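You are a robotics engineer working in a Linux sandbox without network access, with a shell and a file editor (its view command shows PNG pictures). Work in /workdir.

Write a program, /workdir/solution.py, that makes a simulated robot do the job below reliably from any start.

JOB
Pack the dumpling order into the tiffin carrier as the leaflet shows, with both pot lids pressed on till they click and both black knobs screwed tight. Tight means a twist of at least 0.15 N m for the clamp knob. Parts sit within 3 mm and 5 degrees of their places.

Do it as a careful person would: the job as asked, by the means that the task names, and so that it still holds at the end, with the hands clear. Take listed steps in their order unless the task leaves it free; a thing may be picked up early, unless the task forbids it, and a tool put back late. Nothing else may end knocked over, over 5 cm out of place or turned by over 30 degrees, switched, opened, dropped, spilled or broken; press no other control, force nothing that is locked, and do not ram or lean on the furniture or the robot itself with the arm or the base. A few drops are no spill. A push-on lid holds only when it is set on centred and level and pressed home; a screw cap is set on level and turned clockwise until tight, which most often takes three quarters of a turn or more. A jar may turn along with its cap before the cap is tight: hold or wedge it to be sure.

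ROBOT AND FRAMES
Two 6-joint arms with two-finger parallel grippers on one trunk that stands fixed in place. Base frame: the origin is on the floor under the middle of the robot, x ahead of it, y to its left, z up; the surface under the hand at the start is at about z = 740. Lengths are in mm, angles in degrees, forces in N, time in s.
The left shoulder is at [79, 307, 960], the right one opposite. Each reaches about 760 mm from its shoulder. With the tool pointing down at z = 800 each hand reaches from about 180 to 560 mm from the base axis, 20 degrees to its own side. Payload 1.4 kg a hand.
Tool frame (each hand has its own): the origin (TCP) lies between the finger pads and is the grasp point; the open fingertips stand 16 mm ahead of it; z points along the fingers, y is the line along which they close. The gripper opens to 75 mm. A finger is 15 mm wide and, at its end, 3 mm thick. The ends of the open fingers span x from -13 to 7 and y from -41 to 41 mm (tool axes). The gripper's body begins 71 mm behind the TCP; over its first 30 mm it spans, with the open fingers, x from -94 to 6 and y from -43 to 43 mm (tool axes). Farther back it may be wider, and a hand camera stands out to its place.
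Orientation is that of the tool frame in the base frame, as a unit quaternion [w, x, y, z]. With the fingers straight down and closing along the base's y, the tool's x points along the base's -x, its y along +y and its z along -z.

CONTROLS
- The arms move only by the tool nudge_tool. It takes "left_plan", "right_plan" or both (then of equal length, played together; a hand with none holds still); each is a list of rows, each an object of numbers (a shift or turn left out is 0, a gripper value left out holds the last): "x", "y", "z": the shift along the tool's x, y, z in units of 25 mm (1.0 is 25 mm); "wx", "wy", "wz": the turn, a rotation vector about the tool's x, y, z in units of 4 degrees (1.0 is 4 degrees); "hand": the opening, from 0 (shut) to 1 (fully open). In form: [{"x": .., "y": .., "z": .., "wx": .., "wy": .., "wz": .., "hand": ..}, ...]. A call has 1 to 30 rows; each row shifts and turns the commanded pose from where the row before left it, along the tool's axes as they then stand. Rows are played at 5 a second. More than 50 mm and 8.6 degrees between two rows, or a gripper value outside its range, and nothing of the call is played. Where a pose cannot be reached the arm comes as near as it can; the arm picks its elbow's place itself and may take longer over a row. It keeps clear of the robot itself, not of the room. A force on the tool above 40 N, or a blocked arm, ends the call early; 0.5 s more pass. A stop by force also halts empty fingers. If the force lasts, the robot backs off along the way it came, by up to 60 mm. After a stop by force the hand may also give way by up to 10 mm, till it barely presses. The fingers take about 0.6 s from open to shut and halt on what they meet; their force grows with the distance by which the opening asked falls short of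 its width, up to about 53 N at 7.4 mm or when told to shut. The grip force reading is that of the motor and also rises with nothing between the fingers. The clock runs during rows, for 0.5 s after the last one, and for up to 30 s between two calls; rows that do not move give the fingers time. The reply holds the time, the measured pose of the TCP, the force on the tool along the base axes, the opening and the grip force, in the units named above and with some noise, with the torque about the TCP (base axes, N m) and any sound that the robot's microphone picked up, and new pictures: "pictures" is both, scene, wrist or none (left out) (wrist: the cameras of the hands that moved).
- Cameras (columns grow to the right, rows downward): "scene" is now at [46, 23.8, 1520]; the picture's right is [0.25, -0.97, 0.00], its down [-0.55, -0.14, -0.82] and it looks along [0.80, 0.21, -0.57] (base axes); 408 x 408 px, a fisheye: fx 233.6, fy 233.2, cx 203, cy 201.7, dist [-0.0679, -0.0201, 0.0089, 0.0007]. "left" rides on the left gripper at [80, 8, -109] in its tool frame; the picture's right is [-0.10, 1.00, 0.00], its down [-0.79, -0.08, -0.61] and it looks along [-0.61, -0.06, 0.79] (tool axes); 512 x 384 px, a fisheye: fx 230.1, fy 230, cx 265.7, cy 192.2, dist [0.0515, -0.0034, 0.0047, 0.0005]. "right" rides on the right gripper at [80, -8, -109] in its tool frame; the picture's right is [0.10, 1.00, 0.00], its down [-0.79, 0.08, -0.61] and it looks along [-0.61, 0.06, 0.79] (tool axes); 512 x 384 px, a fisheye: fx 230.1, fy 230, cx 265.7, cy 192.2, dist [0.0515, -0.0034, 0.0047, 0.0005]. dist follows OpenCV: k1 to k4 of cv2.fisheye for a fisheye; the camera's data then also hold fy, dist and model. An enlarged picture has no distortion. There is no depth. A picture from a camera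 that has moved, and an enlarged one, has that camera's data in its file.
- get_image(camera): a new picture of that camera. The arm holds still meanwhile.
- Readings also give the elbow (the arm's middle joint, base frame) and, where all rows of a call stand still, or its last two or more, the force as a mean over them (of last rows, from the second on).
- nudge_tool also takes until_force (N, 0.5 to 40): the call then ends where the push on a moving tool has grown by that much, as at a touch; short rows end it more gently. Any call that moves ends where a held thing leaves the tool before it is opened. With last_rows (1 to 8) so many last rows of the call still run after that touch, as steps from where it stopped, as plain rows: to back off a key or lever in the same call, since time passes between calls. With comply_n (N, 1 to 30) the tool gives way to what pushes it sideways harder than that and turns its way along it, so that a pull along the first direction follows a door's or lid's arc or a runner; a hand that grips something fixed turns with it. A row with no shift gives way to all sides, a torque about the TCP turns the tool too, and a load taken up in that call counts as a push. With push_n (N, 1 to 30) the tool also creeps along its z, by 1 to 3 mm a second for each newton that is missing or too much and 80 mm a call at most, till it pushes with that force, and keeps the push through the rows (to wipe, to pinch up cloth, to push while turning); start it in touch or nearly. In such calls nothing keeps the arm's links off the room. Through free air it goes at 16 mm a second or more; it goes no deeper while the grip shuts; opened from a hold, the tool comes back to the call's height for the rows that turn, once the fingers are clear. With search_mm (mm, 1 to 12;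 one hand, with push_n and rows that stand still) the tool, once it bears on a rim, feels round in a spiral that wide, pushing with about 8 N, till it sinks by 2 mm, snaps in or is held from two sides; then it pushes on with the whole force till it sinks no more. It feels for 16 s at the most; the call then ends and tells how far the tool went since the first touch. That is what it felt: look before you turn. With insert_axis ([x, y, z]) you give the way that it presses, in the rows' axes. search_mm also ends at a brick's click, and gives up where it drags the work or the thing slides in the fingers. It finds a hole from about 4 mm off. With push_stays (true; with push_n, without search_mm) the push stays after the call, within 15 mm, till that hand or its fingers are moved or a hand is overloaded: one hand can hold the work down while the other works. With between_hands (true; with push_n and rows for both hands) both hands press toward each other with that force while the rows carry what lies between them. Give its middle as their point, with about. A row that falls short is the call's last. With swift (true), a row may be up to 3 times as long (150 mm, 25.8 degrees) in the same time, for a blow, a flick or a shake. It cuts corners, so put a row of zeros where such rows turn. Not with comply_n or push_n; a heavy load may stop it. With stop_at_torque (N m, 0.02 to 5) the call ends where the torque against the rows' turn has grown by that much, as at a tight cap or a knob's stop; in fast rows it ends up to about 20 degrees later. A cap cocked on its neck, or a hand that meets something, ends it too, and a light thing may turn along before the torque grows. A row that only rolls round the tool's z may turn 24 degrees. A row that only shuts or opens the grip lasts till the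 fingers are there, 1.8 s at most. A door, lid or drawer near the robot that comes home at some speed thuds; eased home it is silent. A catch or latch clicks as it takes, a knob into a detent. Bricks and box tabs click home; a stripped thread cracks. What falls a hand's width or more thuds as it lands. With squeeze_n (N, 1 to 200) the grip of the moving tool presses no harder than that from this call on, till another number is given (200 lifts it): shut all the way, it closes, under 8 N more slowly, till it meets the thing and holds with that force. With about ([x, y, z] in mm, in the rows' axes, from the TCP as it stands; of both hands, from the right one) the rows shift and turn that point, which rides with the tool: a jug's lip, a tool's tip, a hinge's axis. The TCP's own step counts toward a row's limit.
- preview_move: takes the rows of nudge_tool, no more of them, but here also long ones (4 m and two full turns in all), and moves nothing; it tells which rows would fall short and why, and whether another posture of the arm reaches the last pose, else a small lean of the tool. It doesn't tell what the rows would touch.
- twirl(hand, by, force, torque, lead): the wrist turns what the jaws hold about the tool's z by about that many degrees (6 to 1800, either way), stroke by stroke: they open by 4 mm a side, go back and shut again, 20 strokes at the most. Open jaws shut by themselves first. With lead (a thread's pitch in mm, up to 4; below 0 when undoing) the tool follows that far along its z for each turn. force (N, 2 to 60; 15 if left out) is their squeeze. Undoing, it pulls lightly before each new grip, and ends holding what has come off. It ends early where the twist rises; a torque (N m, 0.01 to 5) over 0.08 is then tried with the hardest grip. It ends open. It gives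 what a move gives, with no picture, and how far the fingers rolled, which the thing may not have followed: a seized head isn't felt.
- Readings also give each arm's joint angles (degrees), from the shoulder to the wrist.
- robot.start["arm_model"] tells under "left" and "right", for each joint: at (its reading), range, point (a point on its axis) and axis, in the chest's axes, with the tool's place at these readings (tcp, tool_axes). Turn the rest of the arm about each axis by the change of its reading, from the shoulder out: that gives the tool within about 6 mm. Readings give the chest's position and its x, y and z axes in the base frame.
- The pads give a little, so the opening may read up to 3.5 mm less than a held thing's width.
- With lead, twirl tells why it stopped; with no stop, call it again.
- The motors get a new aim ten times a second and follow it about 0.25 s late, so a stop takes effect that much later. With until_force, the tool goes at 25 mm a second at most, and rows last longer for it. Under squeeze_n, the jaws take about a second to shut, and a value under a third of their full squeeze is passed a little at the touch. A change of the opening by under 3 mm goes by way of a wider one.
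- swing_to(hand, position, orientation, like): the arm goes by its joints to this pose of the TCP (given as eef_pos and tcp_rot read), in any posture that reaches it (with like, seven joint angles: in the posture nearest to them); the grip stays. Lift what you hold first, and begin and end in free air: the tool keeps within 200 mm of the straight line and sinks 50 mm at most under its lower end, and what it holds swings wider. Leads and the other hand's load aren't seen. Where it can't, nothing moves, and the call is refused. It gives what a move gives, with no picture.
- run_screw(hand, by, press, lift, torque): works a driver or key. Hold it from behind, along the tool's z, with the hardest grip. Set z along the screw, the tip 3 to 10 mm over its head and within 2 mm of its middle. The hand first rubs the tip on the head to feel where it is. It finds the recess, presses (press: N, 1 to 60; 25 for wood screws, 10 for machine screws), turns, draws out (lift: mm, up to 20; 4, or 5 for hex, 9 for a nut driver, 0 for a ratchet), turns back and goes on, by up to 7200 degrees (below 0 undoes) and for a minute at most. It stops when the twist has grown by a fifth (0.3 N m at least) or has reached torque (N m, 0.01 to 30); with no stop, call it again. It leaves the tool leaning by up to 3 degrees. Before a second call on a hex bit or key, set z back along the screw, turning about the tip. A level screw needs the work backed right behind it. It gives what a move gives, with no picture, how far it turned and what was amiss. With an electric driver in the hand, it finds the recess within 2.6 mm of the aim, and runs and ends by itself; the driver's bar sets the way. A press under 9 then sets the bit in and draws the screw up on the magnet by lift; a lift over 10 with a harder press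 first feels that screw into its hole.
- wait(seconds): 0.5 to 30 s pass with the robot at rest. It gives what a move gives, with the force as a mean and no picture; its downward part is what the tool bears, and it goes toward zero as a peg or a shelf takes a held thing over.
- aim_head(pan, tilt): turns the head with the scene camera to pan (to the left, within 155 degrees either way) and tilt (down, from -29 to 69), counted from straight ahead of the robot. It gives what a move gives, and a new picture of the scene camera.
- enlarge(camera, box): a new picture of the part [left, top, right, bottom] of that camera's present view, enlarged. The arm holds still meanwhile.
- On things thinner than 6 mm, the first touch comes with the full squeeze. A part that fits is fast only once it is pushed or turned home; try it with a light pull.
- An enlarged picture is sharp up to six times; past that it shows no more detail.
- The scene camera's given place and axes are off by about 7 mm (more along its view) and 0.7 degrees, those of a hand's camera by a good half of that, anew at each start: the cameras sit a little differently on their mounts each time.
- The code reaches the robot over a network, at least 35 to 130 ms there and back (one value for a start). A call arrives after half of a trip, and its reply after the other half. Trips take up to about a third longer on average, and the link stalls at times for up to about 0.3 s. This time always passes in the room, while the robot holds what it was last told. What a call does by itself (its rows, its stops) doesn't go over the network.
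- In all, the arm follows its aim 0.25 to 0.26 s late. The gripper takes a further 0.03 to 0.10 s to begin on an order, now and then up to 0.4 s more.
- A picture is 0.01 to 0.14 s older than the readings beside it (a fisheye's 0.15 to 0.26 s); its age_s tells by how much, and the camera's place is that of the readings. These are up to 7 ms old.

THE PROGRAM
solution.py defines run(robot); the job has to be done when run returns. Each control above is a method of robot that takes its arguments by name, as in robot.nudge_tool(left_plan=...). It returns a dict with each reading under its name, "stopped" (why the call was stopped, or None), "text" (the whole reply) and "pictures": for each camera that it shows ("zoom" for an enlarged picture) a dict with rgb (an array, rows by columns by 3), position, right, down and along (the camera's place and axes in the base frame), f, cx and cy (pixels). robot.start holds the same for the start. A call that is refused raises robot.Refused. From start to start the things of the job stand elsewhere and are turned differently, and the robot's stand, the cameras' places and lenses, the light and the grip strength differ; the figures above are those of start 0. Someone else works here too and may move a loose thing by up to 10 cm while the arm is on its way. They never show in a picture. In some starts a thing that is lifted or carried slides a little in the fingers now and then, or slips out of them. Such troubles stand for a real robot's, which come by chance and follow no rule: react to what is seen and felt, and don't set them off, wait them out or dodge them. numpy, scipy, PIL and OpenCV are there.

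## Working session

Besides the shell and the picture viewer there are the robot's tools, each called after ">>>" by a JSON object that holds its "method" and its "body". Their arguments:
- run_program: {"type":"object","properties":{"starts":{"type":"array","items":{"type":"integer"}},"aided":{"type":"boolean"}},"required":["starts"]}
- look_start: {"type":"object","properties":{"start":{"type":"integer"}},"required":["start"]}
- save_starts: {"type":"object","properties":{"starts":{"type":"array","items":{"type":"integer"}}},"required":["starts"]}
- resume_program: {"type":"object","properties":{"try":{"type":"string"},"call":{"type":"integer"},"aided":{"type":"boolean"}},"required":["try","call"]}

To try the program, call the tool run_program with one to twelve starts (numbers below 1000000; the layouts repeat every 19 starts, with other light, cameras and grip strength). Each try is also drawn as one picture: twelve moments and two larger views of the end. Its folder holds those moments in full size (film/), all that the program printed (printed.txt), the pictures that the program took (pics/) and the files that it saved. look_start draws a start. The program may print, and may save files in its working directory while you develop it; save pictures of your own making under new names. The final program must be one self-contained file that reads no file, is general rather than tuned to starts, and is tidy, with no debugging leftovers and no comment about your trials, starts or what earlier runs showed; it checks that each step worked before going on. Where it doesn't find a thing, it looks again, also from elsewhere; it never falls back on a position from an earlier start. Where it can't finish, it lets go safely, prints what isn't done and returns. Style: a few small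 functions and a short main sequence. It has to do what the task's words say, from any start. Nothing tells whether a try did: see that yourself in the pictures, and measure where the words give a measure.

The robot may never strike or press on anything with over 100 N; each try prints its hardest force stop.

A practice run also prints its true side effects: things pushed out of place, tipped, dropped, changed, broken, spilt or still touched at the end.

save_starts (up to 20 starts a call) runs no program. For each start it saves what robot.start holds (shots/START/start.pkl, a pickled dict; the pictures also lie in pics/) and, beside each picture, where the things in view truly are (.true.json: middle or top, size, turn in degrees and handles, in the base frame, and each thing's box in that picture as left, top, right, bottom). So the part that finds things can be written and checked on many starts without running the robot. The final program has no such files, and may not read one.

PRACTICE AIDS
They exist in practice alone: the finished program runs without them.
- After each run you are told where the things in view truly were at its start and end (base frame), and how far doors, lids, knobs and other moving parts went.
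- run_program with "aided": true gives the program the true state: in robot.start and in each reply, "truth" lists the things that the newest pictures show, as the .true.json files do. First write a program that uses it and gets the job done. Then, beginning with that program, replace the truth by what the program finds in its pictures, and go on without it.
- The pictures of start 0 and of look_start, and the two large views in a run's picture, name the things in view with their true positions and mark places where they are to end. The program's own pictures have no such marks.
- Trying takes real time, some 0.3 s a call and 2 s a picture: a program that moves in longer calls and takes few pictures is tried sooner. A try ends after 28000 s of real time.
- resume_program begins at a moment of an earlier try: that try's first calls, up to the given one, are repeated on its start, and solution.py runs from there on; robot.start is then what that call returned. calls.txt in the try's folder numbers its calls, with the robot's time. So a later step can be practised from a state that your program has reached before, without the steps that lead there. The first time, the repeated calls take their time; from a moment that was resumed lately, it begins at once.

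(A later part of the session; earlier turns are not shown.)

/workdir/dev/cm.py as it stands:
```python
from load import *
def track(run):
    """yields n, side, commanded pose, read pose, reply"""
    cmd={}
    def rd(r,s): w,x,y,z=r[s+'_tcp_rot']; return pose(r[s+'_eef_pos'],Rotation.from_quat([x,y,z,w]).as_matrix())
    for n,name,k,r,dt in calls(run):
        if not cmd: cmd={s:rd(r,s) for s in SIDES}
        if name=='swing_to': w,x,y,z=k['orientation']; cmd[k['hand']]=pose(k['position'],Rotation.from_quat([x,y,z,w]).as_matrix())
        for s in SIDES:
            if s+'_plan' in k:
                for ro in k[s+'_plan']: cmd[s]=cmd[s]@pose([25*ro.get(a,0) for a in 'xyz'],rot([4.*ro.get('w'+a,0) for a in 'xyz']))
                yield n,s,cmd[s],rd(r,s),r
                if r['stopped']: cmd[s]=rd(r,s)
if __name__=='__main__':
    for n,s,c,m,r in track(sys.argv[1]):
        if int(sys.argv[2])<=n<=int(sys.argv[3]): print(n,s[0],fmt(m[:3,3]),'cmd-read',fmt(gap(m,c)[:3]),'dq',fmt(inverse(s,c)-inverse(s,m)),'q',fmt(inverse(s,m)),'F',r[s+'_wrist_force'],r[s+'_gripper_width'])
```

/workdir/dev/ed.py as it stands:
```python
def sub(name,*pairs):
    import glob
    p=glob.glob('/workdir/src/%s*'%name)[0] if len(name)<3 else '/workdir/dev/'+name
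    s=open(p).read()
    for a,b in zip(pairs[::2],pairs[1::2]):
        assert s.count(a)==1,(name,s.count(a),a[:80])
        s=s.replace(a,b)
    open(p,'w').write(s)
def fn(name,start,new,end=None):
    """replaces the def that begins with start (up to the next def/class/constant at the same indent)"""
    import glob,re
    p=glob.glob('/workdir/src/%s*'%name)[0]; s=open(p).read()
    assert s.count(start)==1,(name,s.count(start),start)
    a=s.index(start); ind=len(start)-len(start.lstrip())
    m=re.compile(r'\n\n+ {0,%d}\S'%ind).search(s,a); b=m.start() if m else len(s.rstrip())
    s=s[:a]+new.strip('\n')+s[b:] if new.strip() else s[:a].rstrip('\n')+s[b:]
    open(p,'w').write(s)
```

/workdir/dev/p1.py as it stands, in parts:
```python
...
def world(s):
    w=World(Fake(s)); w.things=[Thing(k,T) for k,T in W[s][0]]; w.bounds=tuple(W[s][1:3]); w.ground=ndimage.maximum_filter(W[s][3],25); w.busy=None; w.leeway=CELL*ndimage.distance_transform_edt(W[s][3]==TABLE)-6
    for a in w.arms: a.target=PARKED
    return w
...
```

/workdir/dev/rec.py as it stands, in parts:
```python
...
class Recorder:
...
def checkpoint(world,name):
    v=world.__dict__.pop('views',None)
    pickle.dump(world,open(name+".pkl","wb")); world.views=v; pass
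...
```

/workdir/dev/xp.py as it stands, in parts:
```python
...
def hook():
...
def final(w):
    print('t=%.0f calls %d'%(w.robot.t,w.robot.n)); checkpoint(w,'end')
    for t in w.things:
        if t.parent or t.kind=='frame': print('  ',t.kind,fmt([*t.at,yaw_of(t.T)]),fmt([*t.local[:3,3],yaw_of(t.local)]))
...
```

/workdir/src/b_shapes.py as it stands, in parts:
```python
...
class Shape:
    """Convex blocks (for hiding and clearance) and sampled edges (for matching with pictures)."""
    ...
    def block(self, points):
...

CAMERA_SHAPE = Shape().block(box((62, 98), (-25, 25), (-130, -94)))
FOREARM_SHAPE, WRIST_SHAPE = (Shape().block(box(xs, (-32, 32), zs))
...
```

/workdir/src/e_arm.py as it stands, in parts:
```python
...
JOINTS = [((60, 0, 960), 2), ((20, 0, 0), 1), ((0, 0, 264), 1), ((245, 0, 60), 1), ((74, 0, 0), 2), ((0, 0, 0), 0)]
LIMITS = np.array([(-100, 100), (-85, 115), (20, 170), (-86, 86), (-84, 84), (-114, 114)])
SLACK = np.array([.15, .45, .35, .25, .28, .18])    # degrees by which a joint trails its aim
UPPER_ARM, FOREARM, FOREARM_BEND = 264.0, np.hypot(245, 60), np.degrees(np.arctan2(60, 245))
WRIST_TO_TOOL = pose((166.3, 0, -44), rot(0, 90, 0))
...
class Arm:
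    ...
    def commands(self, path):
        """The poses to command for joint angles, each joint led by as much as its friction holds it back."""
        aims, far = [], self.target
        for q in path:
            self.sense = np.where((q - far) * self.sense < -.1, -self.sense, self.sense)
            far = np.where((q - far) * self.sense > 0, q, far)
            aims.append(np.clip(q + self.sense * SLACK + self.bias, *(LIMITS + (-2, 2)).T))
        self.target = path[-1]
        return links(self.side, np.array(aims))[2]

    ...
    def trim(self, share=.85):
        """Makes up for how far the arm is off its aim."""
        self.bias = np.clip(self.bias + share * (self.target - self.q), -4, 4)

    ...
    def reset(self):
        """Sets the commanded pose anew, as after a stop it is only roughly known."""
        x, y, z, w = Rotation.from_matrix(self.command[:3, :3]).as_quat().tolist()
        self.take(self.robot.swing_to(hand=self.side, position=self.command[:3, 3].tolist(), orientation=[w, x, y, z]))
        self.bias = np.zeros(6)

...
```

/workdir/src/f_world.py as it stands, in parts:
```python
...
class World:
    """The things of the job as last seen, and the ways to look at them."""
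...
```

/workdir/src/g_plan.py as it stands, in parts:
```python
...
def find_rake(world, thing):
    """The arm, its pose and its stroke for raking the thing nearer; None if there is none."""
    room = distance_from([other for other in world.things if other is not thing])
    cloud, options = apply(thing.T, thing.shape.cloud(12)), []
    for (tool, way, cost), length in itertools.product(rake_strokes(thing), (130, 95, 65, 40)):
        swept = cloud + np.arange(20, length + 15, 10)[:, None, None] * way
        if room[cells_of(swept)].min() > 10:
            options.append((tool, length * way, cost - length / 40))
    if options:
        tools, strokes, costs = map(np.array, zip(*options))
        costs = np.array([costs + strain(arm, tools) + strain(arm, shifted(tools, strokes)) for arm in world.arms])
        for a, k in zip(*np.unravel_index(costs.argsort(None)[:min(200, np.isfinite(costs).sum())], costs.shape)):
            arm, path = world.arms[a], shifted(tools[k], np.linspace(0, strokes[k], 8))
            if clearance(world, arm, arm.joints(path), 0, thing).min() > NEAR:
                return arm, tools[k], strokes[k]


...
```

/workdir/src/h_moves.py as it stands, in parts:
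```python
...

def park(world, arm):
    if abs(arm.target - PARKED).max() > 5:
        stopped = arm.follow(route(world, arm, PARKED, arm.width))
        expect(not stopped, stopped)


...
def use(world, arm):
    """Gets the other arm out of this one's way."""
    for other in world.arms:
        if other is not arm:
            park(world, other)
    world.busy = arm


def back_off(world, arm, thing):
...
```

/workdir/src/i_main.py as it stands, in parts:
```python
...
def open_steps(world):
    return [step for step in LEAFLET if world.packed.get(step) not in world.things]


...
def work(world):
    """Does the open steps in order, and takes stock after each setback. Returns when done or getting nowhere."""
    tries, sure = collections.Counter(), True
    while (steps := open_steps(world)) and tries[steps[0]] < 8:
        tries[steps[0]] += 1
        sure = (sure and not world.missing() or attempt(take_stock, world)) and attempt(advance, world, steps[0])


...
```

View /workdir/pics/a.png

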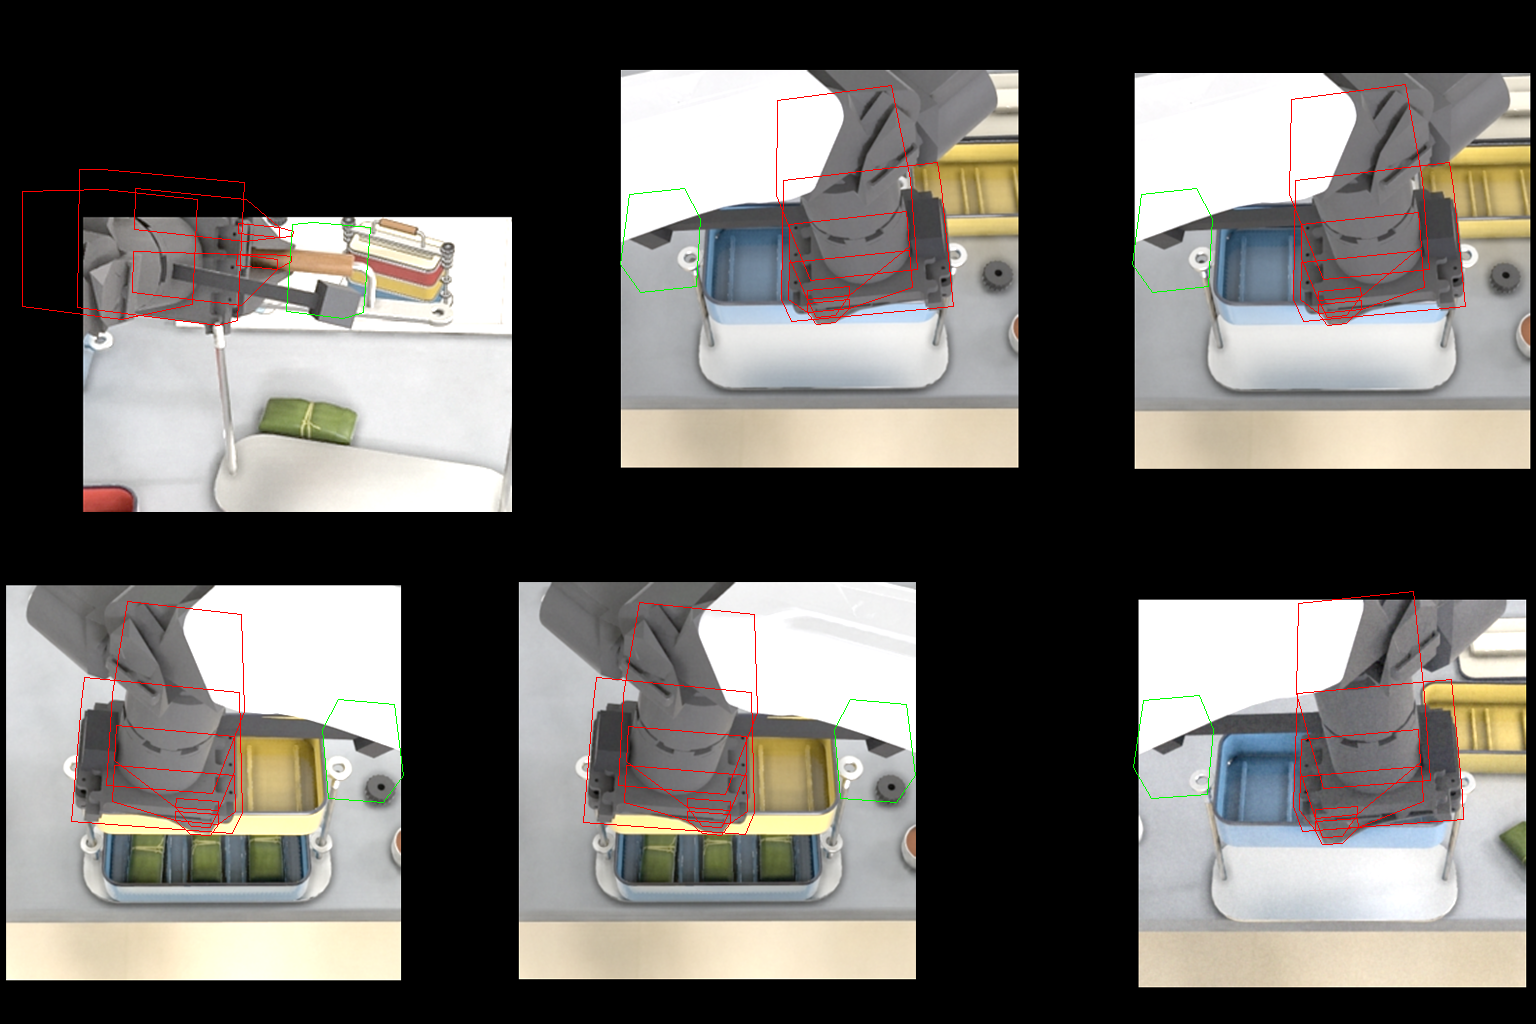

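```bash
cd /workdir/dev; export OMP_NUM_THREADS=1 OPENBLAS_NUM_THREADS=1; python3 - <<'E'
from ed import *
sub('b','CAMERA_SHAPE = Shape().block(box((62, 98), (-25, 25), (-130, -94)))','CAMERA_SHAPE = Shape().block(box((62, 98), (-25, 25), (-130, -94))).block(box((-12, 62), (-17, 17), (-132, -102)))')
sub('e','(20, 170)','(26, 170)',
'''            aims.append(np.clip(q + self.sense * SLACK + self.bias, *(LIMITS + (-2, 2)).T))''',
'''            aim = q + self.sense * SLACK + self.bias
            aim += max(LIMITS[2, 0] - 1 - aim[2], 0) * DRAW_IN
            aims.append(np.clip(aim, *(LIMITS + (-2, 2)).T))''',
'''UPPER_ARM, FOREARM''','''DRAW_IN = np.array([0, -.5, 1, -.5, 0, 0])          # bends the elbow and keeps the hand's height and pitch
UPPER_ARM, FOREARM''',
'''        self.bias = np.clip(self.bias + share * (self.target - self.q), -4, 4)''',
'''        bias = self.bias + share * (self.target - self.q)
        self.bias = bias / max(abs(bias).max() / 4, 1)''')
sub('h','''            park(world, other)
    world.busy = arm''','''            park(world, other)
    if world.busy is not arm:
        arm.reset()
    world.busy = arm''')
sub('i','''        park(world, arm)
        arm.reset()''','''        park(world, arm)
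    arm.reset()''')
sub('g','(130, 95, 65, 40)','(130, 100, 70)')
E
time python3 p1.py 2>&1 | sed -E 's/[a-z]{3}:[lr][0-2]\.[0-9]\(t[0-9]+\) //g' | cut -c1-420
```

```text
multiprocessing.pool.RemoteTraceback: 
"""
Traceback (most recent call last):
  File "/workdir/dev/p1.py", line 28, in sim
    w=world(s); t0=time.time(); out[:]=[f's{s}']; work(w)
                                                  ~~~~^^^
  File "/workdir/src/i_main.py", line 146, in work
    sure = (sure and not world.missing() or attempt(take_stock, world)) and attempt(advance, world, steps[0])
                                                                            ~~~~~~~^^^^^^^^^^^^^^^^^^^^^^^^^^
  File "/workdir/src/i_main.py", line 134, in attempt
    action(world, *details)
    ~~~~~~^^^^^^^^^^^^^^^^^
  File "/workdir/src/i_main.py", line 128, in advance
    (pack if step.place else tighten)(world, step)
    ~~~~~~~~~~~~~~~~~~~~~~~~~~~~~~~~~^^^^^^^^^^^^^
  File "/workdir/src/i_main.py", line 43, in tighten
    screw(world, knob, step.z == KNOB_SEAT)
    ~~~~~^^^^^^^^^^^^^^^^^^^^^^^^^^^^^^^^^^
  File "/workdir/dev/p1.py", line 26, in <lambda>
    L.screw=lambda w,k,t:out.append('screw '+stand_over(w,k)[0].side[0]); L.park=lambda w,a:0; L.take_stock=lambda w:0; L.print=lambda *a:out.append('!!'+' '.join(map(str,a)))
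                                             ~~~~~~~~~~^^^^^
  File "/workdir/src/h_moves.py", line 196, in stand_over
    use(world, way.arm)
    ~~~^^^^^^^^^^^^^^^^
  File "/workdir/src/h_moves.py", line 37, in use
    arm.reset()
    ~~~~~~~~~^^
  File "/workdir/src/e_arm.py", line 174, in reset
    self.take(self.robot.swing_to(hand=self.side, position=self.command[:3, 3].tolist(), orientation=[w, x, y, z]))
              ^^^^^^^^^^^^^^^^^^^
AttributeError: 'Fake' object has no attribute 'swing_to'
"""

The above exception was the direct cause of the following exception:

Traceback (most recent call last):
  File "/workdir/dev/p1.py", line 32, in <module>
    multiprocessing.Pool(2).map(sim,[int(s) for s in sys.argv[1:]] or range(19),1)
    ~~~~~~~~~~~~~~~~~~~~~~~~~~~^^^^^^^^^^^^^^^^^^^^^^^^^^^^^^^^^^^^^^^^^^^^^^^^^^^
AttributeError: 'Fake' object has no attribute 'swing_to'
real	2m28.795s
user	4m46.082s
sys	0m4.106s
```

```bash
cd /workdir/dev; export OMP_NUM_THREADS=1 OPENBLAS_NUM_THREADS=1; sed -i 's/L.park=lambda w,a:0;/L.park=lambda w,a:0; Arm.reset=lambda a:0;/' p1.py; time python3 p1.py > p1.out 2>&1; sed -E 's/[a-z]{3}:[lr][0-2]\.[0-9]\(t[0-9]+\) //g' p1.out | tr -d '\n' | sed -E 's/([0-9]s)s/\1\ns/g' | cut -c1-520
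```

```text
s1 ->[429.5 192 45] ->[501.5 -276 45] ->[501.5 -348 150] ->[441.5 -396 0] ->[501.5 228 15] ->[477.5 492 -105]     **near cov:r6.5(t45) ->[525.5 -240 0] screw l screw r screw l 0 12s
s2 ->[385 288 180] ->[505 -180 0] ->[397 -348 165] ->[445 -480 -120] ->[421 -408 0]     cov:r4.7(t38) screw l screw r screw l 0 9s
s3 ->[477.5 372 0] ->[513.5 276 180] ->[513.5 -240 0] ->[501.5 -312 -15] ->[477.5 504 0] ->[417.5 -336 45]     cov:r3.7(t45) screw l screw r screw l 0 7s
s0 ->[463.5 180 0] ->[451.5 -384 0] ->[487.5 -240 135] ->[511.5 -432 0] ->[511.5 -168 -45]     **near ->[535.5 24 90] **near blu:l5.7(t52) ->[595.5 228 105] **near par:l5.1(t45) ->[511.5 180 0] cov:r5.1(t45) screw l screw r screw l 0 33s
s4 ->[428 384 0] ->[464 156 0] ->[428 -252 0] ->[440 -324 -45] ->[500 348 45] ->[476 -144 -45]     cov:r7.3(t45) screw l screw r screw l 0 10s
s5 ->[389 180 180] ->[365 456 90] ->[401 -348 30] ->[425 228 -60] ->[521 -372 -105]     **near pot:r3.3(t49) ->[485 108 75] screw l screw r screw l 0 26s
s7 ->[425 -228 45] ->[353 192 90] ->[449 -300 45] ->[377 -300 -30] ->[389 -372 45] ->[437 -156 0]     cov:r5.6(t38) screw l screw r screw l 0 11s
s6 ->[485 -192 0] ->[461 -336 165] ->[533 -240 -135] ->[545 180 180] ->[473 -480 -90]     **near blu:l4.1(t39) ->[581 36 90] **near **rake cover [724.4 -240.4 89.6] r t46 room 22 off [0.2 -32.1 4.5] stroke [-130.0 -0.0 -0.0] han:l4.3(t73) screw l screw r screw l 0 39s
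s8 ->[462 504 -135] ->[414 -252 -45] ->[366 -312 45] ->[414 -144 -60]     cov:r3.6(t38) screw l screw r screw l 0 12s
s10 ->[419 228 45] ->[491 264 90] ->[455 192 45] ->[479 -276 0] ->[527 -324 45] ->[407 300 -165]     cov:r6.2(t45) screw l screw r screw l 0 9s
s9 ->[435 192 -135] ->[471 -300 -150] ->[447 -168 75] ->[423 -348 30] ->[435 -408 -90] ->[519 312 -45]     **near cov:r8.9(t45) ->[507 -156 30] screw l screw r screw l 0 15s
s11 ->[489.5 300 90] ->[405.5 180 -120] ->[441.5 -192 45] ->[501.5 -288 -60] ->[429.5 -348 0] ->[525.5 -348 -30]     blu:l3.3(t22) **near **rake cover [679.3 -91.6 87.5] r t40 room 20 off [6.5 -29.5 4.5] stroke [-98.5 -17.4 -0.0] screw l screw r screw l 0 13s
s12 ->[376.5 408 180] ->[424.5 -168 120] ->[460.5 156 15] ->[460.5 -132 45] ->[448.5 -360 45]     par:l3.2(t45) cov:r4.0(t30) screw l screw r screw l 0 14s
s14 ->[435 -384 45] ->[411 -264 -90] ->[507 -396 -15] ->[459 444 -30] ->[483 144 -15]     cov:r3.6(t38) screw l screw r screw l 0 8s
s13 ->[455 456 90] ->[527 -192 -15] ->[467 -384 -105] ->[467 -168 -15] ->[527 -252 105]     **near **rake cover [738.5 -252.7 90.3] r t52 room 20 off [-0.2 -36.3 4.5] stroke [-130.0 -0.0 -0.0] screw l screw r screw l 0 11s
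s16 ->[471 192 90] ->[495 384 -90] ->[423 396 180] ->[423 -168 45] ->[519 -168 -105] ->[459 -372 135]     **near **rake parcel [664.5 28.0 90.5] l t40 room 15 off [-5.4 -29.3 4.5] stroke [-68.9 12.2 0.0] par:l3.6(t38) **near cov:r7.6(t45) ->[531 -300 -75] screw l screw r screw l 0 16s
s15 ->[424 204 45] ->[448 360 180] ->[448 -264 -30] ->[460 -336 165] ->[496 240 60]     **near ->[532 96 90] par:l5.3(t38) cov:r5.3(t38) screw l screw r screw l 0 18s
s17 ->[377 384 180] ->[317 84 -90]     cov:r5.3(t38) screw l screw r screw l 0 8s
s18 ->[496 228 0] ->[484 -276 -30] ->[496 -348 -105] ->[532 348 30] ->[448 -144 -90]     **near **rake cover [758.8 -149.8 93.8] r t57 room 17 off [-16.4 -21.1 4.5] stroke [-130.0 -0.0 -0.0] cov:r4.4(t30) screw l screw r screw l 0 10s
real	2m23.622s
user	4m35.212s
sys	0m4.343s
```

```bash
cd /workdir/dev; cat > exp.py <<'E'
hook()
import traceback
def attempt(action,w,*a):
    try: action(w,*a); return True
    except (Setback,w.robot.Refused) as e:
        print('Setback [%d]'%w.robot.n,str(e)[:90],[f.name for f in traceback.extract_tb(e.__traceback__) if f.name not in('h','expect','attempt','advance')][-3:])
        w.setbacks=getattr(w,'setbacks',0)+1
        if w.setbacks>12: raise RuntimeError('too many setbacks')
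        return False
def finish(w):
    try: work(w)
    except Exception: print('!',traceback.format_exc()[-500:])
    w.setbacks=0; attempt(clear_hands,w); print('! open',[LEAFLET.index(s) for s in open_steps(w)]); final(w)
def experiment(robot):
    w=World(Recorder(robot)); attempt(get_ready,w); checkpoint(w,'ready'); finish(w)
E
cd ..; python3 -c "import solution" && echo ok; rm -f log.txt
```

```text
ok
```

>>> {"method": "run_program", "body": {"starts": [13,16,6,0], "aided": true}}

```text
start 13: the program ran to its end; ended at 306 s after 179 calls; force stops 0; side effects: tiffin blue is still touched; picture: runs/025_start13/film.png
truly, at the start (base frame, mm): carrier frame middle [652.0, 37.0, 815.0], turned -102.0 degrees; parcel tin middle [733.0, 283.0, 758.0], turned -78.0 degrees; steamed leaf parcel middle [503.0, 373.0, 748.0], turned 10.0 degrees; steamed leaf parcel middle [510.0, 315.0, 748.0], turned 4.0 degrees; steamed leaf parcel middle [511.0, 265.0, 748.0], turned 2.0 degrees; parcel tin middle [629.0, -242.0, 758.0], turned -88.0 degrees; steamed leaf parcel middle [544.0, 473.0, 748.0], turned -142.0 degrees; steamed leaf parcel middle [508.0, 191.0, 748.0], turned 19.0 degrees; steamed leaf parcel middle [513.0, 86.0, 748.0], turned 10.0 degrees; sauce tin middle [609.0, 298.0, 758.0], turned 89.0 degrees; sauce pot middle [516.0, 4.0, 751.0], turned 76.0 degrees; sauce pot middle [480.0, -232.0, 751.0], turned 57.0 degrees; chilli dish middle [580.0, -397.0, 750.0], turned -74.0 degrees; tin cover middle [746.0, -252.0, 747.0], turned -90.0 degrees; carrying handle middle [739.0, 51.0, 762.0], turned -90.0 degrees; sauce pot lid middle [511.0, -127.0, 745.0], turned 102.0 degrees
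truly, at the end (base frame, mm): carrier frame middle [463.0, 2.0, 815.0], turned -90.0 degrees; parcel tin middle [467.0, -15.0, 1068.0], turned -94.0 degrees; steamed leaf parcel middle [503.0, 373.0, 748.0], turned 10.0 degrees; steamed leaf parcel middle [510.0, 315.0, 748.0], turned 4.0 degrees; steamed leaf parcel middle [511.0, 265.0, 748.0], turned 2.0 degrees; parcel tin middle [629.0, -242.0, 758.0], turned -88.0 degrees; steamed leaf parcel middle [508.0, 191.0, 748.0], turned 19.0 degrees; steamed leaf parcel middle [469.0, 445.0, 748.0], turned 90.0 degrees; sauce tin middle [609.0, 298.0, 758.0], turned 89.0 degrees; sauce pot middle [533.0, -201.0, 751.0], turned 48.0 degrees; sauce pot middle [510.0, -259.0, 751.0], turned 58.0 degrees; chilli dish middle [580.0, -397.0, 750.0], turned -74.0 degrees; tin cover middle [746.0, -252.0, 747.0], turned -90.0 degrees; carrying handle middle [739.0, 51.0, 762.0], turned -90.0 degrees; sauce pot lid middle [500.0, -392.0, 745.0], turned -93.0 degrees; sauce pot lid middle [508.0, -312.0, 745.0], turned -118.0 degrees
Setback [158] the carrier is not where it was ['pack', 'thread', 'align']
Setback [161] no room to set the blue tin down ['withdraw', 'lay_down', 'easiest_seat']
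Setback [164] no room to set the blue tin down ['withdraw', 'lay_down', 'easiest_seat']
Setback [167] no room to set the blue tin down ['withdraw', 'lay_down', 'easiest_seat']
Setback [170] no room to set the blue tin down ['withdraw', 'lay_down', 'easiest_seat']
Setback [173] no room to set the blue tin down ['withdraw', 'lay_down', 'easiest_seat']
Setback [176] no room to set the blue tin down ['withdraw', 'lay_down', 'easiest_seat']
Setback [179] no room to set the blue tin down ['withdraw', 'lay_down', 'easiest_seat']
! open [0, 1, 2, 3, 4, 5, 6, 7, 8, 9, 10, 11, 12, 13, 14, 15, 16, 17, 18, 19, 20]
t=306 calls 179

start 16: the program ran to its end; ended at 409 s after 245 calls; force stops 0; side effects: tiffin blue is still touched; picture: runs/025_start16/film.png
truly, at the start (base frame, mm): carrier frame middle [603.0, -20.0, 815.0], turned -90.0 degrees; parcel tin middle [751.0, 279.0, 758.0], turned -94.0 degrees; steamed leaf parcel middle [588.0, 393.0, 748.0], turned -33.0 degrees; steamed leaf parcel middle [448.0, 311.0, 748.0], turned 118.0 degrees; steamed leaf parcel middle [673.0, 30.0, 748.0], turned -89.0 degrees; parcel tin middle [570.0, -300.0, 758.0], turned -90.0 degrees; steamed leaf parcel middle [398.0, -4.0, 748.0], turned 89.0 degrees; steamed leaf parcel middle [436.0, 108.0, 748.0], turned -53.0 degrees; steamed leaf parcel middle [484.0, 30.0, 748.0], turned -7.0 degrees; sauce tin middle [555.0, 222.0, 758.0], turned -87.0 degrees; sauce pot middle [511.0, -134.0, 751.0], turned 130.0 degrees; sauce pot middle [434.0, -79.0, 751.0], turned 17.0 degrees; chilli dish middle [408.0, -394.0, 750.0], turned 68.0 degrees; tin cover middle [711.0, -295.0, 747.0], turned -90.0 degrees; carrying handle middle [733.0, 29.0, 762.0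], turned -95.0 degrees; sauce pot lid middle [477.0, -217.0, 745.0], turned -21.0 degrees
truly, at the end (base frame, mm): carrier frame middle [419.0, -3.0, 815.0], turned -89.0 degrees; parcel tin middle [437.0, -33.0, 1036.0], turned -89.0 degrees; steamed leaf parcel middle [588.0, 393.0, 748.0], turned -33.0 degrees; steamed leaf parcel middle [448.0, 311.0, 748.0], turned 118.0 degrees; steamed leaf parcel middle [673.0, 30.0, 748.0], turned -89.0 degrees; parcel tin middle [570.0, -300.0, 758.0], turned -90.0 degrees; steamed leaf parcel middle [496.0, 371.0, 748.0], turned 135.0 degrees; steamed leaf parcel middle [473.0, 178.0, 748.0], turned -89.0 degrees; sauce tin middle [555.0, 222.0, 758.0], turned -87.0 degrees; sauce pot middle [432.0, -170.0, 751.0], turned 49.0 degrees; sauce pot middle [529.0, -170.0, 751.0], turned -57.0 degrees; chilli dish middle [408.0, -394.0, 750.0], turned 68.0 degrees; tin cover middle [711.0, -295.0, 747.0], turned -90.0 degrees; carrying handle middle [733.0, 29.0, 762.0], turned -95.0 degrees; sauce pot lid middle [477.0, -217.0, 745.0], turned -21.0 degrees; sauce pot lid middle [433.0, -310.0, 745.0], turned 58.0 degrees
Setback [88] the pot is not where it was ['pick_up', 'reach_for', 'see']
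Setback [194] the carrier is not where it was ['pack', 'thread', 'align']
Setback [230] the carrier is not where it was ['pack', 'thread', 'align']
Setback [233] no room to set the blue tin down ['withdraw', 'lay_down', 'easiest_seat']
Setback [236] no room to set the blue tin down ['withdraw', 'lay_down', 'easiest_seat']
Setback [239] no room to set the blue tin down ['withdraw', 'lay_down', 'easiest_seat']
Setback [242] no room to set the blue tin down ['withdraw', 'lay_down', 'easiest_seat']
Setback [245] no room to set the blue tin down ['withdraw', 'lay_down', 'easiest_seat']
! open [0, 1, 2, 3, 4, 5, 6, 7, 8, 9, 10, 11, 12, 13, 14, 15, 16, 17, 18, 19, 20]
t=409 calls 245

start 6: the program ran to its end; ended at 351 s after 193 calls; force stops 0; side effects: tiffin blue is still touched; picture: runs/025_start6/film.png
truly, at the start (base frame, mm): carrier frame middle [662.0, 18.0, 815.0], turned -70.0 degrees; parcel tin middle [736.0, 303.0, 758.0], turned -93.0 degrees; steamed leaf parcel middle [489.0, 446.0, 748.0], turned 115.0 degrees; steamed leaf parcel middle [516.0, 342.0, 748.0], turned 3.0 degrees; steamed leaf parcel middle [490.0, 265.0, 748.0], turned -11.0 degrees; parcel tin middle [618.0, -220.0, 758.0], turned -91.0 degrees; steamed leaf parcel middle [596.0, 426.0, 748.0], turned -158.0 degrees; steamed leaf parcel middle [487.0, 173.0, 748.0], turned 102.0 degrees; steamed leaf parcel middle [523.0, 78.0, 748.0], turned 10.0 degrees; sauce tin middle [619.0, 273.0, 758.0], turned -89.0 degrees; sauce pot middle [443.0, 7.0, 751.0], turned -138.0 degrees; sauce pot middle [525.0, -125.0, 751.0], turned 9.0 degrees; chilli dish middle [482.0, -266.0, 750.0], turned -5.0 degrees; tin cover middle [725.0, -236.0, 747.0], turned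 -90.0 degrees; carrying handle middle [763.0, 35.0, 762.0], turned -89.0 degrees; sauce pot lid middle [515.0, -420.0, 745.0], turned -92.0 degrees
truly, at the end (base frame, mm): carrier frame middle [463.0, -23.0, 815.0], turned -89.0 degrees; parcel tin middle [462.0, -23.0, 892.0], turned -88.0 degrees; steamed leaf parcel middle [489.0, 446.0, 748.0], turned 115.0 degrees; parcel tin middle [618.0, -220.0, 758.0], turned -91.0 degrees; steamed leaf parcel middle [596.0, 426.0, 748.0], turned -158.0 degrees; steamed leaf parcel middle [487.0, 173.0, 748.0], turned 102.0 degrees; steamed leaf parcel middle [509.0, -198.0, 748.0], turned 0.0 degrees; sauce tin middle [572.0, -5.0, 758.0], turned -90.0 degrees; sauce pot middle [465.0, -329.0, 751.0], turned 12.0 degrees; sauce pot middle [539.0, -258.0, 751.0], turned -82.0 degrees; chilli dish middle [482.0, -266.0, 750.0], turned -5.0 degrees; tin cover middle [725.0, -236.0, 747.0], turned -90.0 degrees; carrying handle middle [763.0, 35.0, 762.0], turned -89.0 degrees; sauce pot lid middle [515.0, -420.0, 745.0], turned -92.0 degrees; sauce pot lid middle [531.0, -353.0, 745.0], turned -78.0 degrees; clamp knob middle [557.0, 134.0, 747.0], turned 172.0 degrees
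! ile "/workdir/src/i_main.py", line 37, in pack
    step.place(world, arm, holder, easiest_seat(world, arm, holder, options))
    ~~~~~~~~~~^^^^^^^^^^^^^^^^^^^^^^^^^^^^^^^^^^^^^^^^^^^^^^^^^^^^^^^^^^^^^^^
  File "xp.py", line 48, in h
  File "/workdir/src/h_moves.py", line 227, in thread
    for height in [*np.arange(above - 50, 10, -45), *[6] * (above > 25)]:
                                                     ~~~~^~~~~~~~~~~~~~
TypeError: can't multiply sequence by non-int of type 'numpy.bool'

Setback [193] no room to set the blue tin down ['withdraw', 'lay_down', 'easiest_seat']
! open [0, 1, 2, 3, 4, 5, 6, 7, 8, 9, 10, 11, 12, 13, 14, 15, 16, 17, 18, 19, 20]
t=351 calls 193

start 0: the program ran to its end; ended at 600 s after 355 calls; force stops 0; side effects: none; picture: runs/025_start0/film.png
truly, at the start (base frame, mm): carrier frame middle [628.0, -37.0, 815.0], turned -92.0 degrees; parcel tin middle [786.0, 289.0, 758.0], turned 171.0 degrees; steamed leaf parcel middle [465.0, 326.0, 748.0], turned 20.0 degrees; steamed leaf parcel middle [472.0, 259.0, 748.0], turned -16.0 degrees; steamed leaf parcel middle [460.0, 114.0, 748.0], turned 62.0 degrees; parcel tin middle [580.0, -269.0, 758.0], turned -89.0 degrees; steamed leaf parcel middle [446.0, 405.0, 748.0], turned 81.0 degrees; steamed leaf parcel middle [726.0, 143.0, 748.0], turned 178.0 degrees; steamed leaf parcel middle [452.0, -69.0, 748.0], turned -87.0 degrees; sauce tin middle [573.0, 254.0, 758.0], turned -90.0 degrees; sauce pot middle [465.0, 23.0, 751.0], turned 1.0 degrees; sauce pot middle [469.0, -182.0, 751.0], turned 17.0 degrees; chilli dish middle [435.0, -447.0, 750.0], turned 111.0 degrees; tin cover middle [783.0, -332.0, 747.0], turned -166.0 degrees; carrying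 handle middle [714.0, -58.0, 762.0], turned -87.0 degrees; sauce pot lid middle [472.0, -308.0, 745.0], turned -81.0 degrees
truly, at the end (base frame, mm): carrier frame middle [418.0, 1.0, 815.0], turned -89.0 degrees; parcel tin middle [581.0, 265.0, 758.0], turned 91.0 degrees; steamed leaf parcel middle [465.0, 326.0, 748.0], turned 20.0 degrees; steamed leaf parcel middle [472.0, 259.0, 748.0], turned -16.0 degrees; steamed leaf parcel middle [497.0, 146.0, 748.0], turned -44.0 degrees; parcel tin middle [580.0, -269.0, 758.0], turned -89.0 degrees; steamed leaf parcel middle [446.0, 405.0, 748.0], turned 81.0 degrees; steamed leaf parcel middle [726.0, 143.0, 748.0], turned 178.0 degrees; steamed leaf parcel middle [425.0, 193.0, 748.0], turned 1.0 degrees; sauce tin middle [572.0, 39.0, 758.0], turned -135.0 degrees; sauce pot middle [518.0, 393.0, 751.0], turned 1.0 degrees; sauce pot middle [469.0, -182.0, 751.0], turned 17.0 degrees; chilli dish middle [435.0, -447.0, 750.0], turned 111.0 degrees; tin cover middle [783.0, -332.0, 747.0], turned -166.0 degrees; carrying handle middle [714.0, -58.0, 762.0], turned -87.0 degrees; sauce pot lid middle [472.0, -308.0, 745.0], turned -81.0 degrees
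Setback [96] the hand can't get to the knob ['put_aside', 'pick_up', 'reach_for']
Setback [229] the carrier is not where it was ['pack', 'thread', 'align']
Setback [267] the carrier is not where it was ['pack', 'thread', 'align']
Setback [303] the carrier is not where it was ['pack', 'thread', 'align']
Setback [341] the carrier is not where it was ['pack', 'thread', 'align']
! open [0, 1, 2, 3, 4, 5, 6, 7, 8, 9, 10, 11, 12, 13, 14, 15, 16, 17, 18, 19, 20]
t=600 calls 355
```

```bash
cd /workdir; for s in 13 16 0; do echo "#### $s"; grep -B7 -A1 'carrier is not' runs/025_start$s/log.txt | cut -c1-200 | head -24; done; grep -B4 -A8 'pot is not' runs/025_start16/log.txt | cut -c1-200;  grep -B9 -A4 "get to the knob" runs/025_start0/log.txt | cut -c1-200
```

```text
#### 13
   follow_up parcel [501.8 312.5 740.0] -> [502.2 313.6 740.0]
[148] reach_for_see 0.62 l [-0.7 1.2 0.7 -0.2 0.2 -0.2] | blue tin 0.62 [2.2 4.5 0.0 0.0 -0.0 0.1] LOW parcel 0.00/31
    arrive 3 miss 1.3 
[152] reach_for_see 0.60 l [-0.2 -0.2 -0.5 0.0 -0.2 -0.1] | blue tin 0.62 [-0.5 -0.2 -0.0 0.0 -0.0 0.0]
[156] pick_up_check_held 0.60 l [-0.7 0.1 -1.1 0.0 0.0 0.1] | pads 0.61 [-0.4 -1.1 1.4 0.0 9.1 -0.0]
   width 2.6
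[158] align_check_held 0.64 l [-1.0 0.8 0.2 0.3 -0.2 -0.1] | pads 0.65 [-0.2 -0.4 0.2 -0.1 9.6 -0.2]
Setback [158] the carrier is not where it was ['pack', 'thread', 'align']
[161] withdraw_lay_down 0.59 l [-1.0 -0.4 0.3 0.1 -0.1 0.2] | pads 0.60 [-0.3 -1.4 -1.5 -0.1 8.9 0.1] LOW frame 0.14/57
#### 16
[185] reach_for_see 0.52 l [0.1 -0.9 0.8 0.1 0.3 -0.1] | blue tin 0.70 [2.8 0.5 0.0 -0.0 -0.0 0.3] LOW parcel 0.13/89
    arrive 1 miss 0.8 
[187] reach_for_see 0.61 l [-0.1 0.9 -0.4 -0.1 -0.3 -0.1] | blue tin 0.68 [-0.3 -0.8 0.0 0.0 0.0 -0.2] LOW parcel 0.23/48 LOW parcel 0.00/30
   follow_up parcel [473.5 180.3 740.0] -> [473.1 179.8 740.0]
[192] pick_up_check_held 0.61 l [-0.1 1.2 0.5 0.2 -0.2 0.0] | pads 0.60 [-1.5 -0.9 0.1 0.1 9.0 0.5] LOW parcel 0.18/49
   width 2.6
[194] align_check_held 0.70 l [-2.6 -1.1 -1.1 0.1 -0.3 0.2] | pads 0.80 [-1.4 -0.6 -1.7 0.0 8.9 0.4]
Setback [194] the carrier is not where it was ['pack', 'thread', 'align']
[197] withdraw_lay_down 0.67 l [-0.9 -1.1 0.2 0.1 0.0 -0.3] | pads 0.70 [-1.6 -1.0 -2.7 0.1 8.1 0.6]
--
-- pick blue tin [547.3 13.2 740.0 60.4] left cost 0.6 tilt 14 [-1.6 41.0 27.1]
[222] reach_for_see 0.64 l [0.7 1.9 -0.7 0.1 -0.4 0.2] | blue tin 0.66 [0.2 -0.2 0.0 -0.0 0.0 0.0]
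    arrive 1 miss 1.3 
[224] reach_for_see 0.69 l [-0.1 -0.4 -0.6 -0.1 -0.2 0.1] | blue tin 0.68 [-0.3 -0.2 0.0 -0.0 0.0 0.3]
[228] pick_up_check_held 0.64 l [-0.4 -0.0 -1.2 0.1 0.2 -0.1] | pads 0.60 [0.1 -0.7 0.8 0.1 8.7 0.3]
   width 2.6
[230] align_check_held 0.64 l [0.6 -0.6 -1.1 -0.1 -0.0 -0.0] | pads 0.70 [1.1 -1.3 -0.5 0.1 9.4 1.0]
Setback [230] the carrier is not where it was ['pack', 'thread', 'align']
[233] withdraw_lay_down 0.66 l [-0.9 0.4 0.4 -0.1 -0.1 0.1] | pads 0.68 [1.0 -1.5 -1.0 0.1 9.5 0.8]
#### 0
[219] reach_for_see 0.60 l [-0.3 1.2 0.7 -0.3 0.3 -0.0] | blue tin 0.82 [-0.4 -2.1 0.0 -0.0 -0.0 -0.3] LOW dish 0.14/88
    arrive 2 miss 1.4 
[222] reach_for_see 0.57 l [-0.3 -0.2 -0.4 -0.1 -0.3 0.0] | blue tin 0.82 [-0.1 0.0 0.0 0.0 0.0 -0.1] LOW dish 0.10/88 LOW lid 0.17/41
    arrive 1 miss 0.9 
[227] pick_up_check_held 0.59 l [-0.1 0.5 0.1 0.2 0.1 -0.1] | pads 0.86 [0.9 -0.6 -0.2 0.0 10.0 -0.3] LOW dish 0.16/88
   width 2.6
[229] align_check_held 0.60 l [-2.2 -1.9 1.3 -0.0 0.1 0.3] | pads 0.71 [0.9 -0.5 -0.2 0.0 10.3 -0.2]
Setback [229] the carrier is not where it was ['pack', 'thread', 'align']
[232] withdraw_lay_down 0.65 l [-1.0 -0.6 0.1 0.1 -0.1 -0.2] | pads 0.78 [1.0 -1.0 -0.4 0.2 10.3 -0.1]
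--
[258] reach_for_see 0.75 l [-0.4 1.0 -0.3 0.1 -0.3 0.3] | blue tin 0.79 [1.1 0.5 -0.0 0.0 0.0 -0.0]
    arrive 1 miss 1.0 
[260] reach_for_see 0.72 l [0.1 0.3 -0.3 -0.0 0.1 0.0] | blue tin 0.76 [-0.1 0.0 -0.0 0.0 0.0 0.0]
    arrive 1 miss 1.1 
[265] pick_up_check_held 0.73 l [0.2 -0.6 -0.7 0.2 0.0 0.0] | pads 0.78 [0.1 -0.5 1.1 -0.1 10.7 -0.3]
   width 2.6
[267] align_check_held 0.59 l [-3.1 -0.9 1.4 -0.0 0.1 0.2] | pads 0.64 [0.0 -0.3 0.7 -0.1 10.7 -0.4]
Setback [267] the carrier is not where it was ['pack', 'thread', 'align']
[270] withdraw_lay_down 0.65 l [0.3 0.1 0.3 0.1 -0.1 0.1] | pads 0.77 [0.3 -0.8 0.8 -0.0 10.7 -0.0]
--
[294] reach_for_see 0.73 l [-0.0 2.1 0.1 -0.1 -0.0 0.1] | blue tin 0.77 [1.3 0.5 -0.0 0.0 0.0 0.0]
    arrive 1 miss 1.4 
[296] reach_for_see 0.71 l [0.0 -0.1 0.0 -0.0 -0.0 0.0] | blue tin 0.78 [0.1 -0.1 -0.0 0.0 0.0 -0.2]
    arrive 1 miss 1.0 
-- lies parcel [427.4 430.9 740.0 -90.6] world [427.4 430.9 740.0 -90.6]
-- pick pot [504.2 -133.9 740.0 -0.3] right cost 0.0 tilt 0 [0.0 0.0 25.0]
   follow_up pot [504.2 -133.9 740.0] -> [453.8 -141.7 740.0]
[88] reach_for_see 0.77 r [1.6 -1.5 -0.5 -0.1 0.3 0.4] | pot 0.00 [-50.5 -7.8 -0.0 -0.0 -0.0 0.3] LOW pot 0.00/90
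Setback [88] the pot is not where it was ['pick_up', 'reach_for', 'see']
[103] survey 19 {}
-- pick pot [454.2 -141.4 740.0 0.0] right cost 0.0 tilt 0 [0.0 0.0 25.0]
[105] reach_for_see 0.71 r [0.8 -0.4 1.1 0.1 0.0 -0.5] | pot 1.00 [-0.2 -0.1 0.0 -0.0 0.0 -0.0]
    arrive 2 miss 1.4 
[108] reach_for_see 0.72 r [-0.1 -0.0 0.0 0.1 0.1 0.2] | pot 1.00 [0.0 -0.1 0.0 -0.0 0.0 -0.0]
[112] pick_up_check_held 0.72 r [-0.0 0.2 -0.6 -0.0 -0.1 -0.0] | pads 0.90 [-1.8 0.0 -0.8 0.0 1.4 0.0]
   width 36.8
[114] set_down_check_held 0.79 r [-1.9 4.3 1.1 -0.2 -0.2 0.3] | pads 0.82 [-1.8 0.1 -1.8 0.0 0.9 0.0]
[81] set_down_check_held 0.75 l [-0.5 1.2 0.2 -0.5 0.2 -0.2] | pads 0.87 [-0.9 -0.5 -0.7 0.1 1.6 -0.0]
    arrive 1 miss 1.7 
    let go [83] hand [519.6 396.3 762.5] F [0.2, 0.1, 0.8] M [0.0, 0.01, -0.01] w 36.6 [520.5 396.0 738.3] tilt 0.3
[86] set_down_see 0.76 l [0.1 -1.1 -0.7 -0.1 0.1 -0.0] | pot 0.94 [-3.2 -1.3 -0.0 -0.0 0.0 0.0]
-- lies pot [519.3 394.7 740.0 0.0] world [519.3 394.7 740.0 0.0]
-- pick knob [541.9 -6.1 740.0 0.0] right cost 1.3 tilt 20 [-3.3 -1.9 20.9]
[90] reach_for_see 0.63 r [0.6 -3.9 -1.3 -0.5 -0.3 -0.1] | knob 0.96 [-0.3 -0.5 -0.0 0.0 0.0 0.0]
    arrive 4 miss 3.7 [2.1 2.0 4.3 0.3 -0.5 -0.0]
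[95] reach_for_see 0.60 r [0.4 -0.9 0.3 -0.0 0.0 -0.0] | knob 1.00 [0.3 -0.1 -0.0 -0.0 -0.0 -0.0]
Setback [96] the hand can't get to the knob ['put_aside', 'pick_up', 'reach_for']
[111] survey 19 {}
-- pick knob [541.9 -5.5 740.0 0.0] right cost 1.3 tilt 20 [-3.3 -1.9 20.9]
[113] reach_for_see 0.60 r [0.3 1.6 -0.5 -0.1 0.2 0.1] | knob 0.98 [-0.1 -0.4 -0.0 -0.0 -0.0 -0.0] LOW blue tin 0.18/28
    arrive 1 miss 1.0 
```

```bash
cd /workdir/dev; export OMP_NUM_THREADS=1 OPENBLAS_NUM_THREADS=1; python3 cm.py 025_start0 87 97; cd ../runs; python3 - <<'E'
import cv2,numpy as np,glob
fs=['025_start13/0158*.jpg','025_start16/0194*.jpg','025_start0/0229*.jpg','025_start0/0222*.jpg','025_start16/0187*.jpg','025_start0/0095*.jpg']
ims=[cv2.imread(glob.glob(f)[0])[:384,:512] for f in fs]
cv2.imwrite('/workdir/pics/a.png',np.vstack([np.hstack(ims[:3]),np.hstack(ims[3:])]))
E
```

```text
87 l [369.9 301.0 1268.3] cmd-read [-0.5 -2.7 1.7] dq [-0.7 -0.3 0.2 -0.4 0.4 0.2] q [0.6 -25.2 85.2 45.2 -0.7 0.0] F [-0.5, 0.0, 0.9] 42.6
89 r [535.3 -3.3 795.0] cmd-read [-2.3 0.2 -1.3] dq [0.2 -0.4 1.1 -0.6 0.0 -0.2] q [31.8 63.5 50.5 42.4 0.8 -0.2] F [-0.9, -0.8, -0.7] 38.0
91 r [531.4 -3.6 786.1] cmd-read [-0.5 3.1 -0.3] dq [0.2 0.1 -0.1 -0.3 0.3 -0.1] q [31.9 64.3 50.8 42.3 1.0 -0.1] F [-1.9, -0.6, -0.2] 38.0
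92 r [535.1 0.5 793.6] cmd-read [-2.2 1.0 -3.2] dq [0.2 0.1 0.5 -0.4 0.2 -0.2] q [32.0 64.0 49.8 42.4 1.1 0.0] F [0.3, 0.9, 0.9] 38.0
93 r [533.0 -3.0 788.7] cmd-read [-0.7 3.6 0.7] dq [0.3 0.1 -0.2 -0.1 0.2 0.1] q [31.8 64.0 50.9 42.1 1.1 -0.3] F [1.1, 0.6, 0.1] 38.0
94 r [535.9 0.7 796.0] cmd-read [-3.2 0.8 -5.1] dq [0.2 0.1 0.8 -0.5 0.3 -0.1] q [32.0 63.9 49.6 42.6 0.9 0.0] F [-1.3, -0.7, -0.8] 38.0
96 r [544.2 6.9 773.7] cmd-read [-1.0 1.7 -3.8] dq [0.1 0.4 -0.0 -0.3 0.2 -0.0] q [32.1 68.8 45.1 41.8 1.0 -0.0] F [-3.1, -1.2, -0.8] 38.0
```

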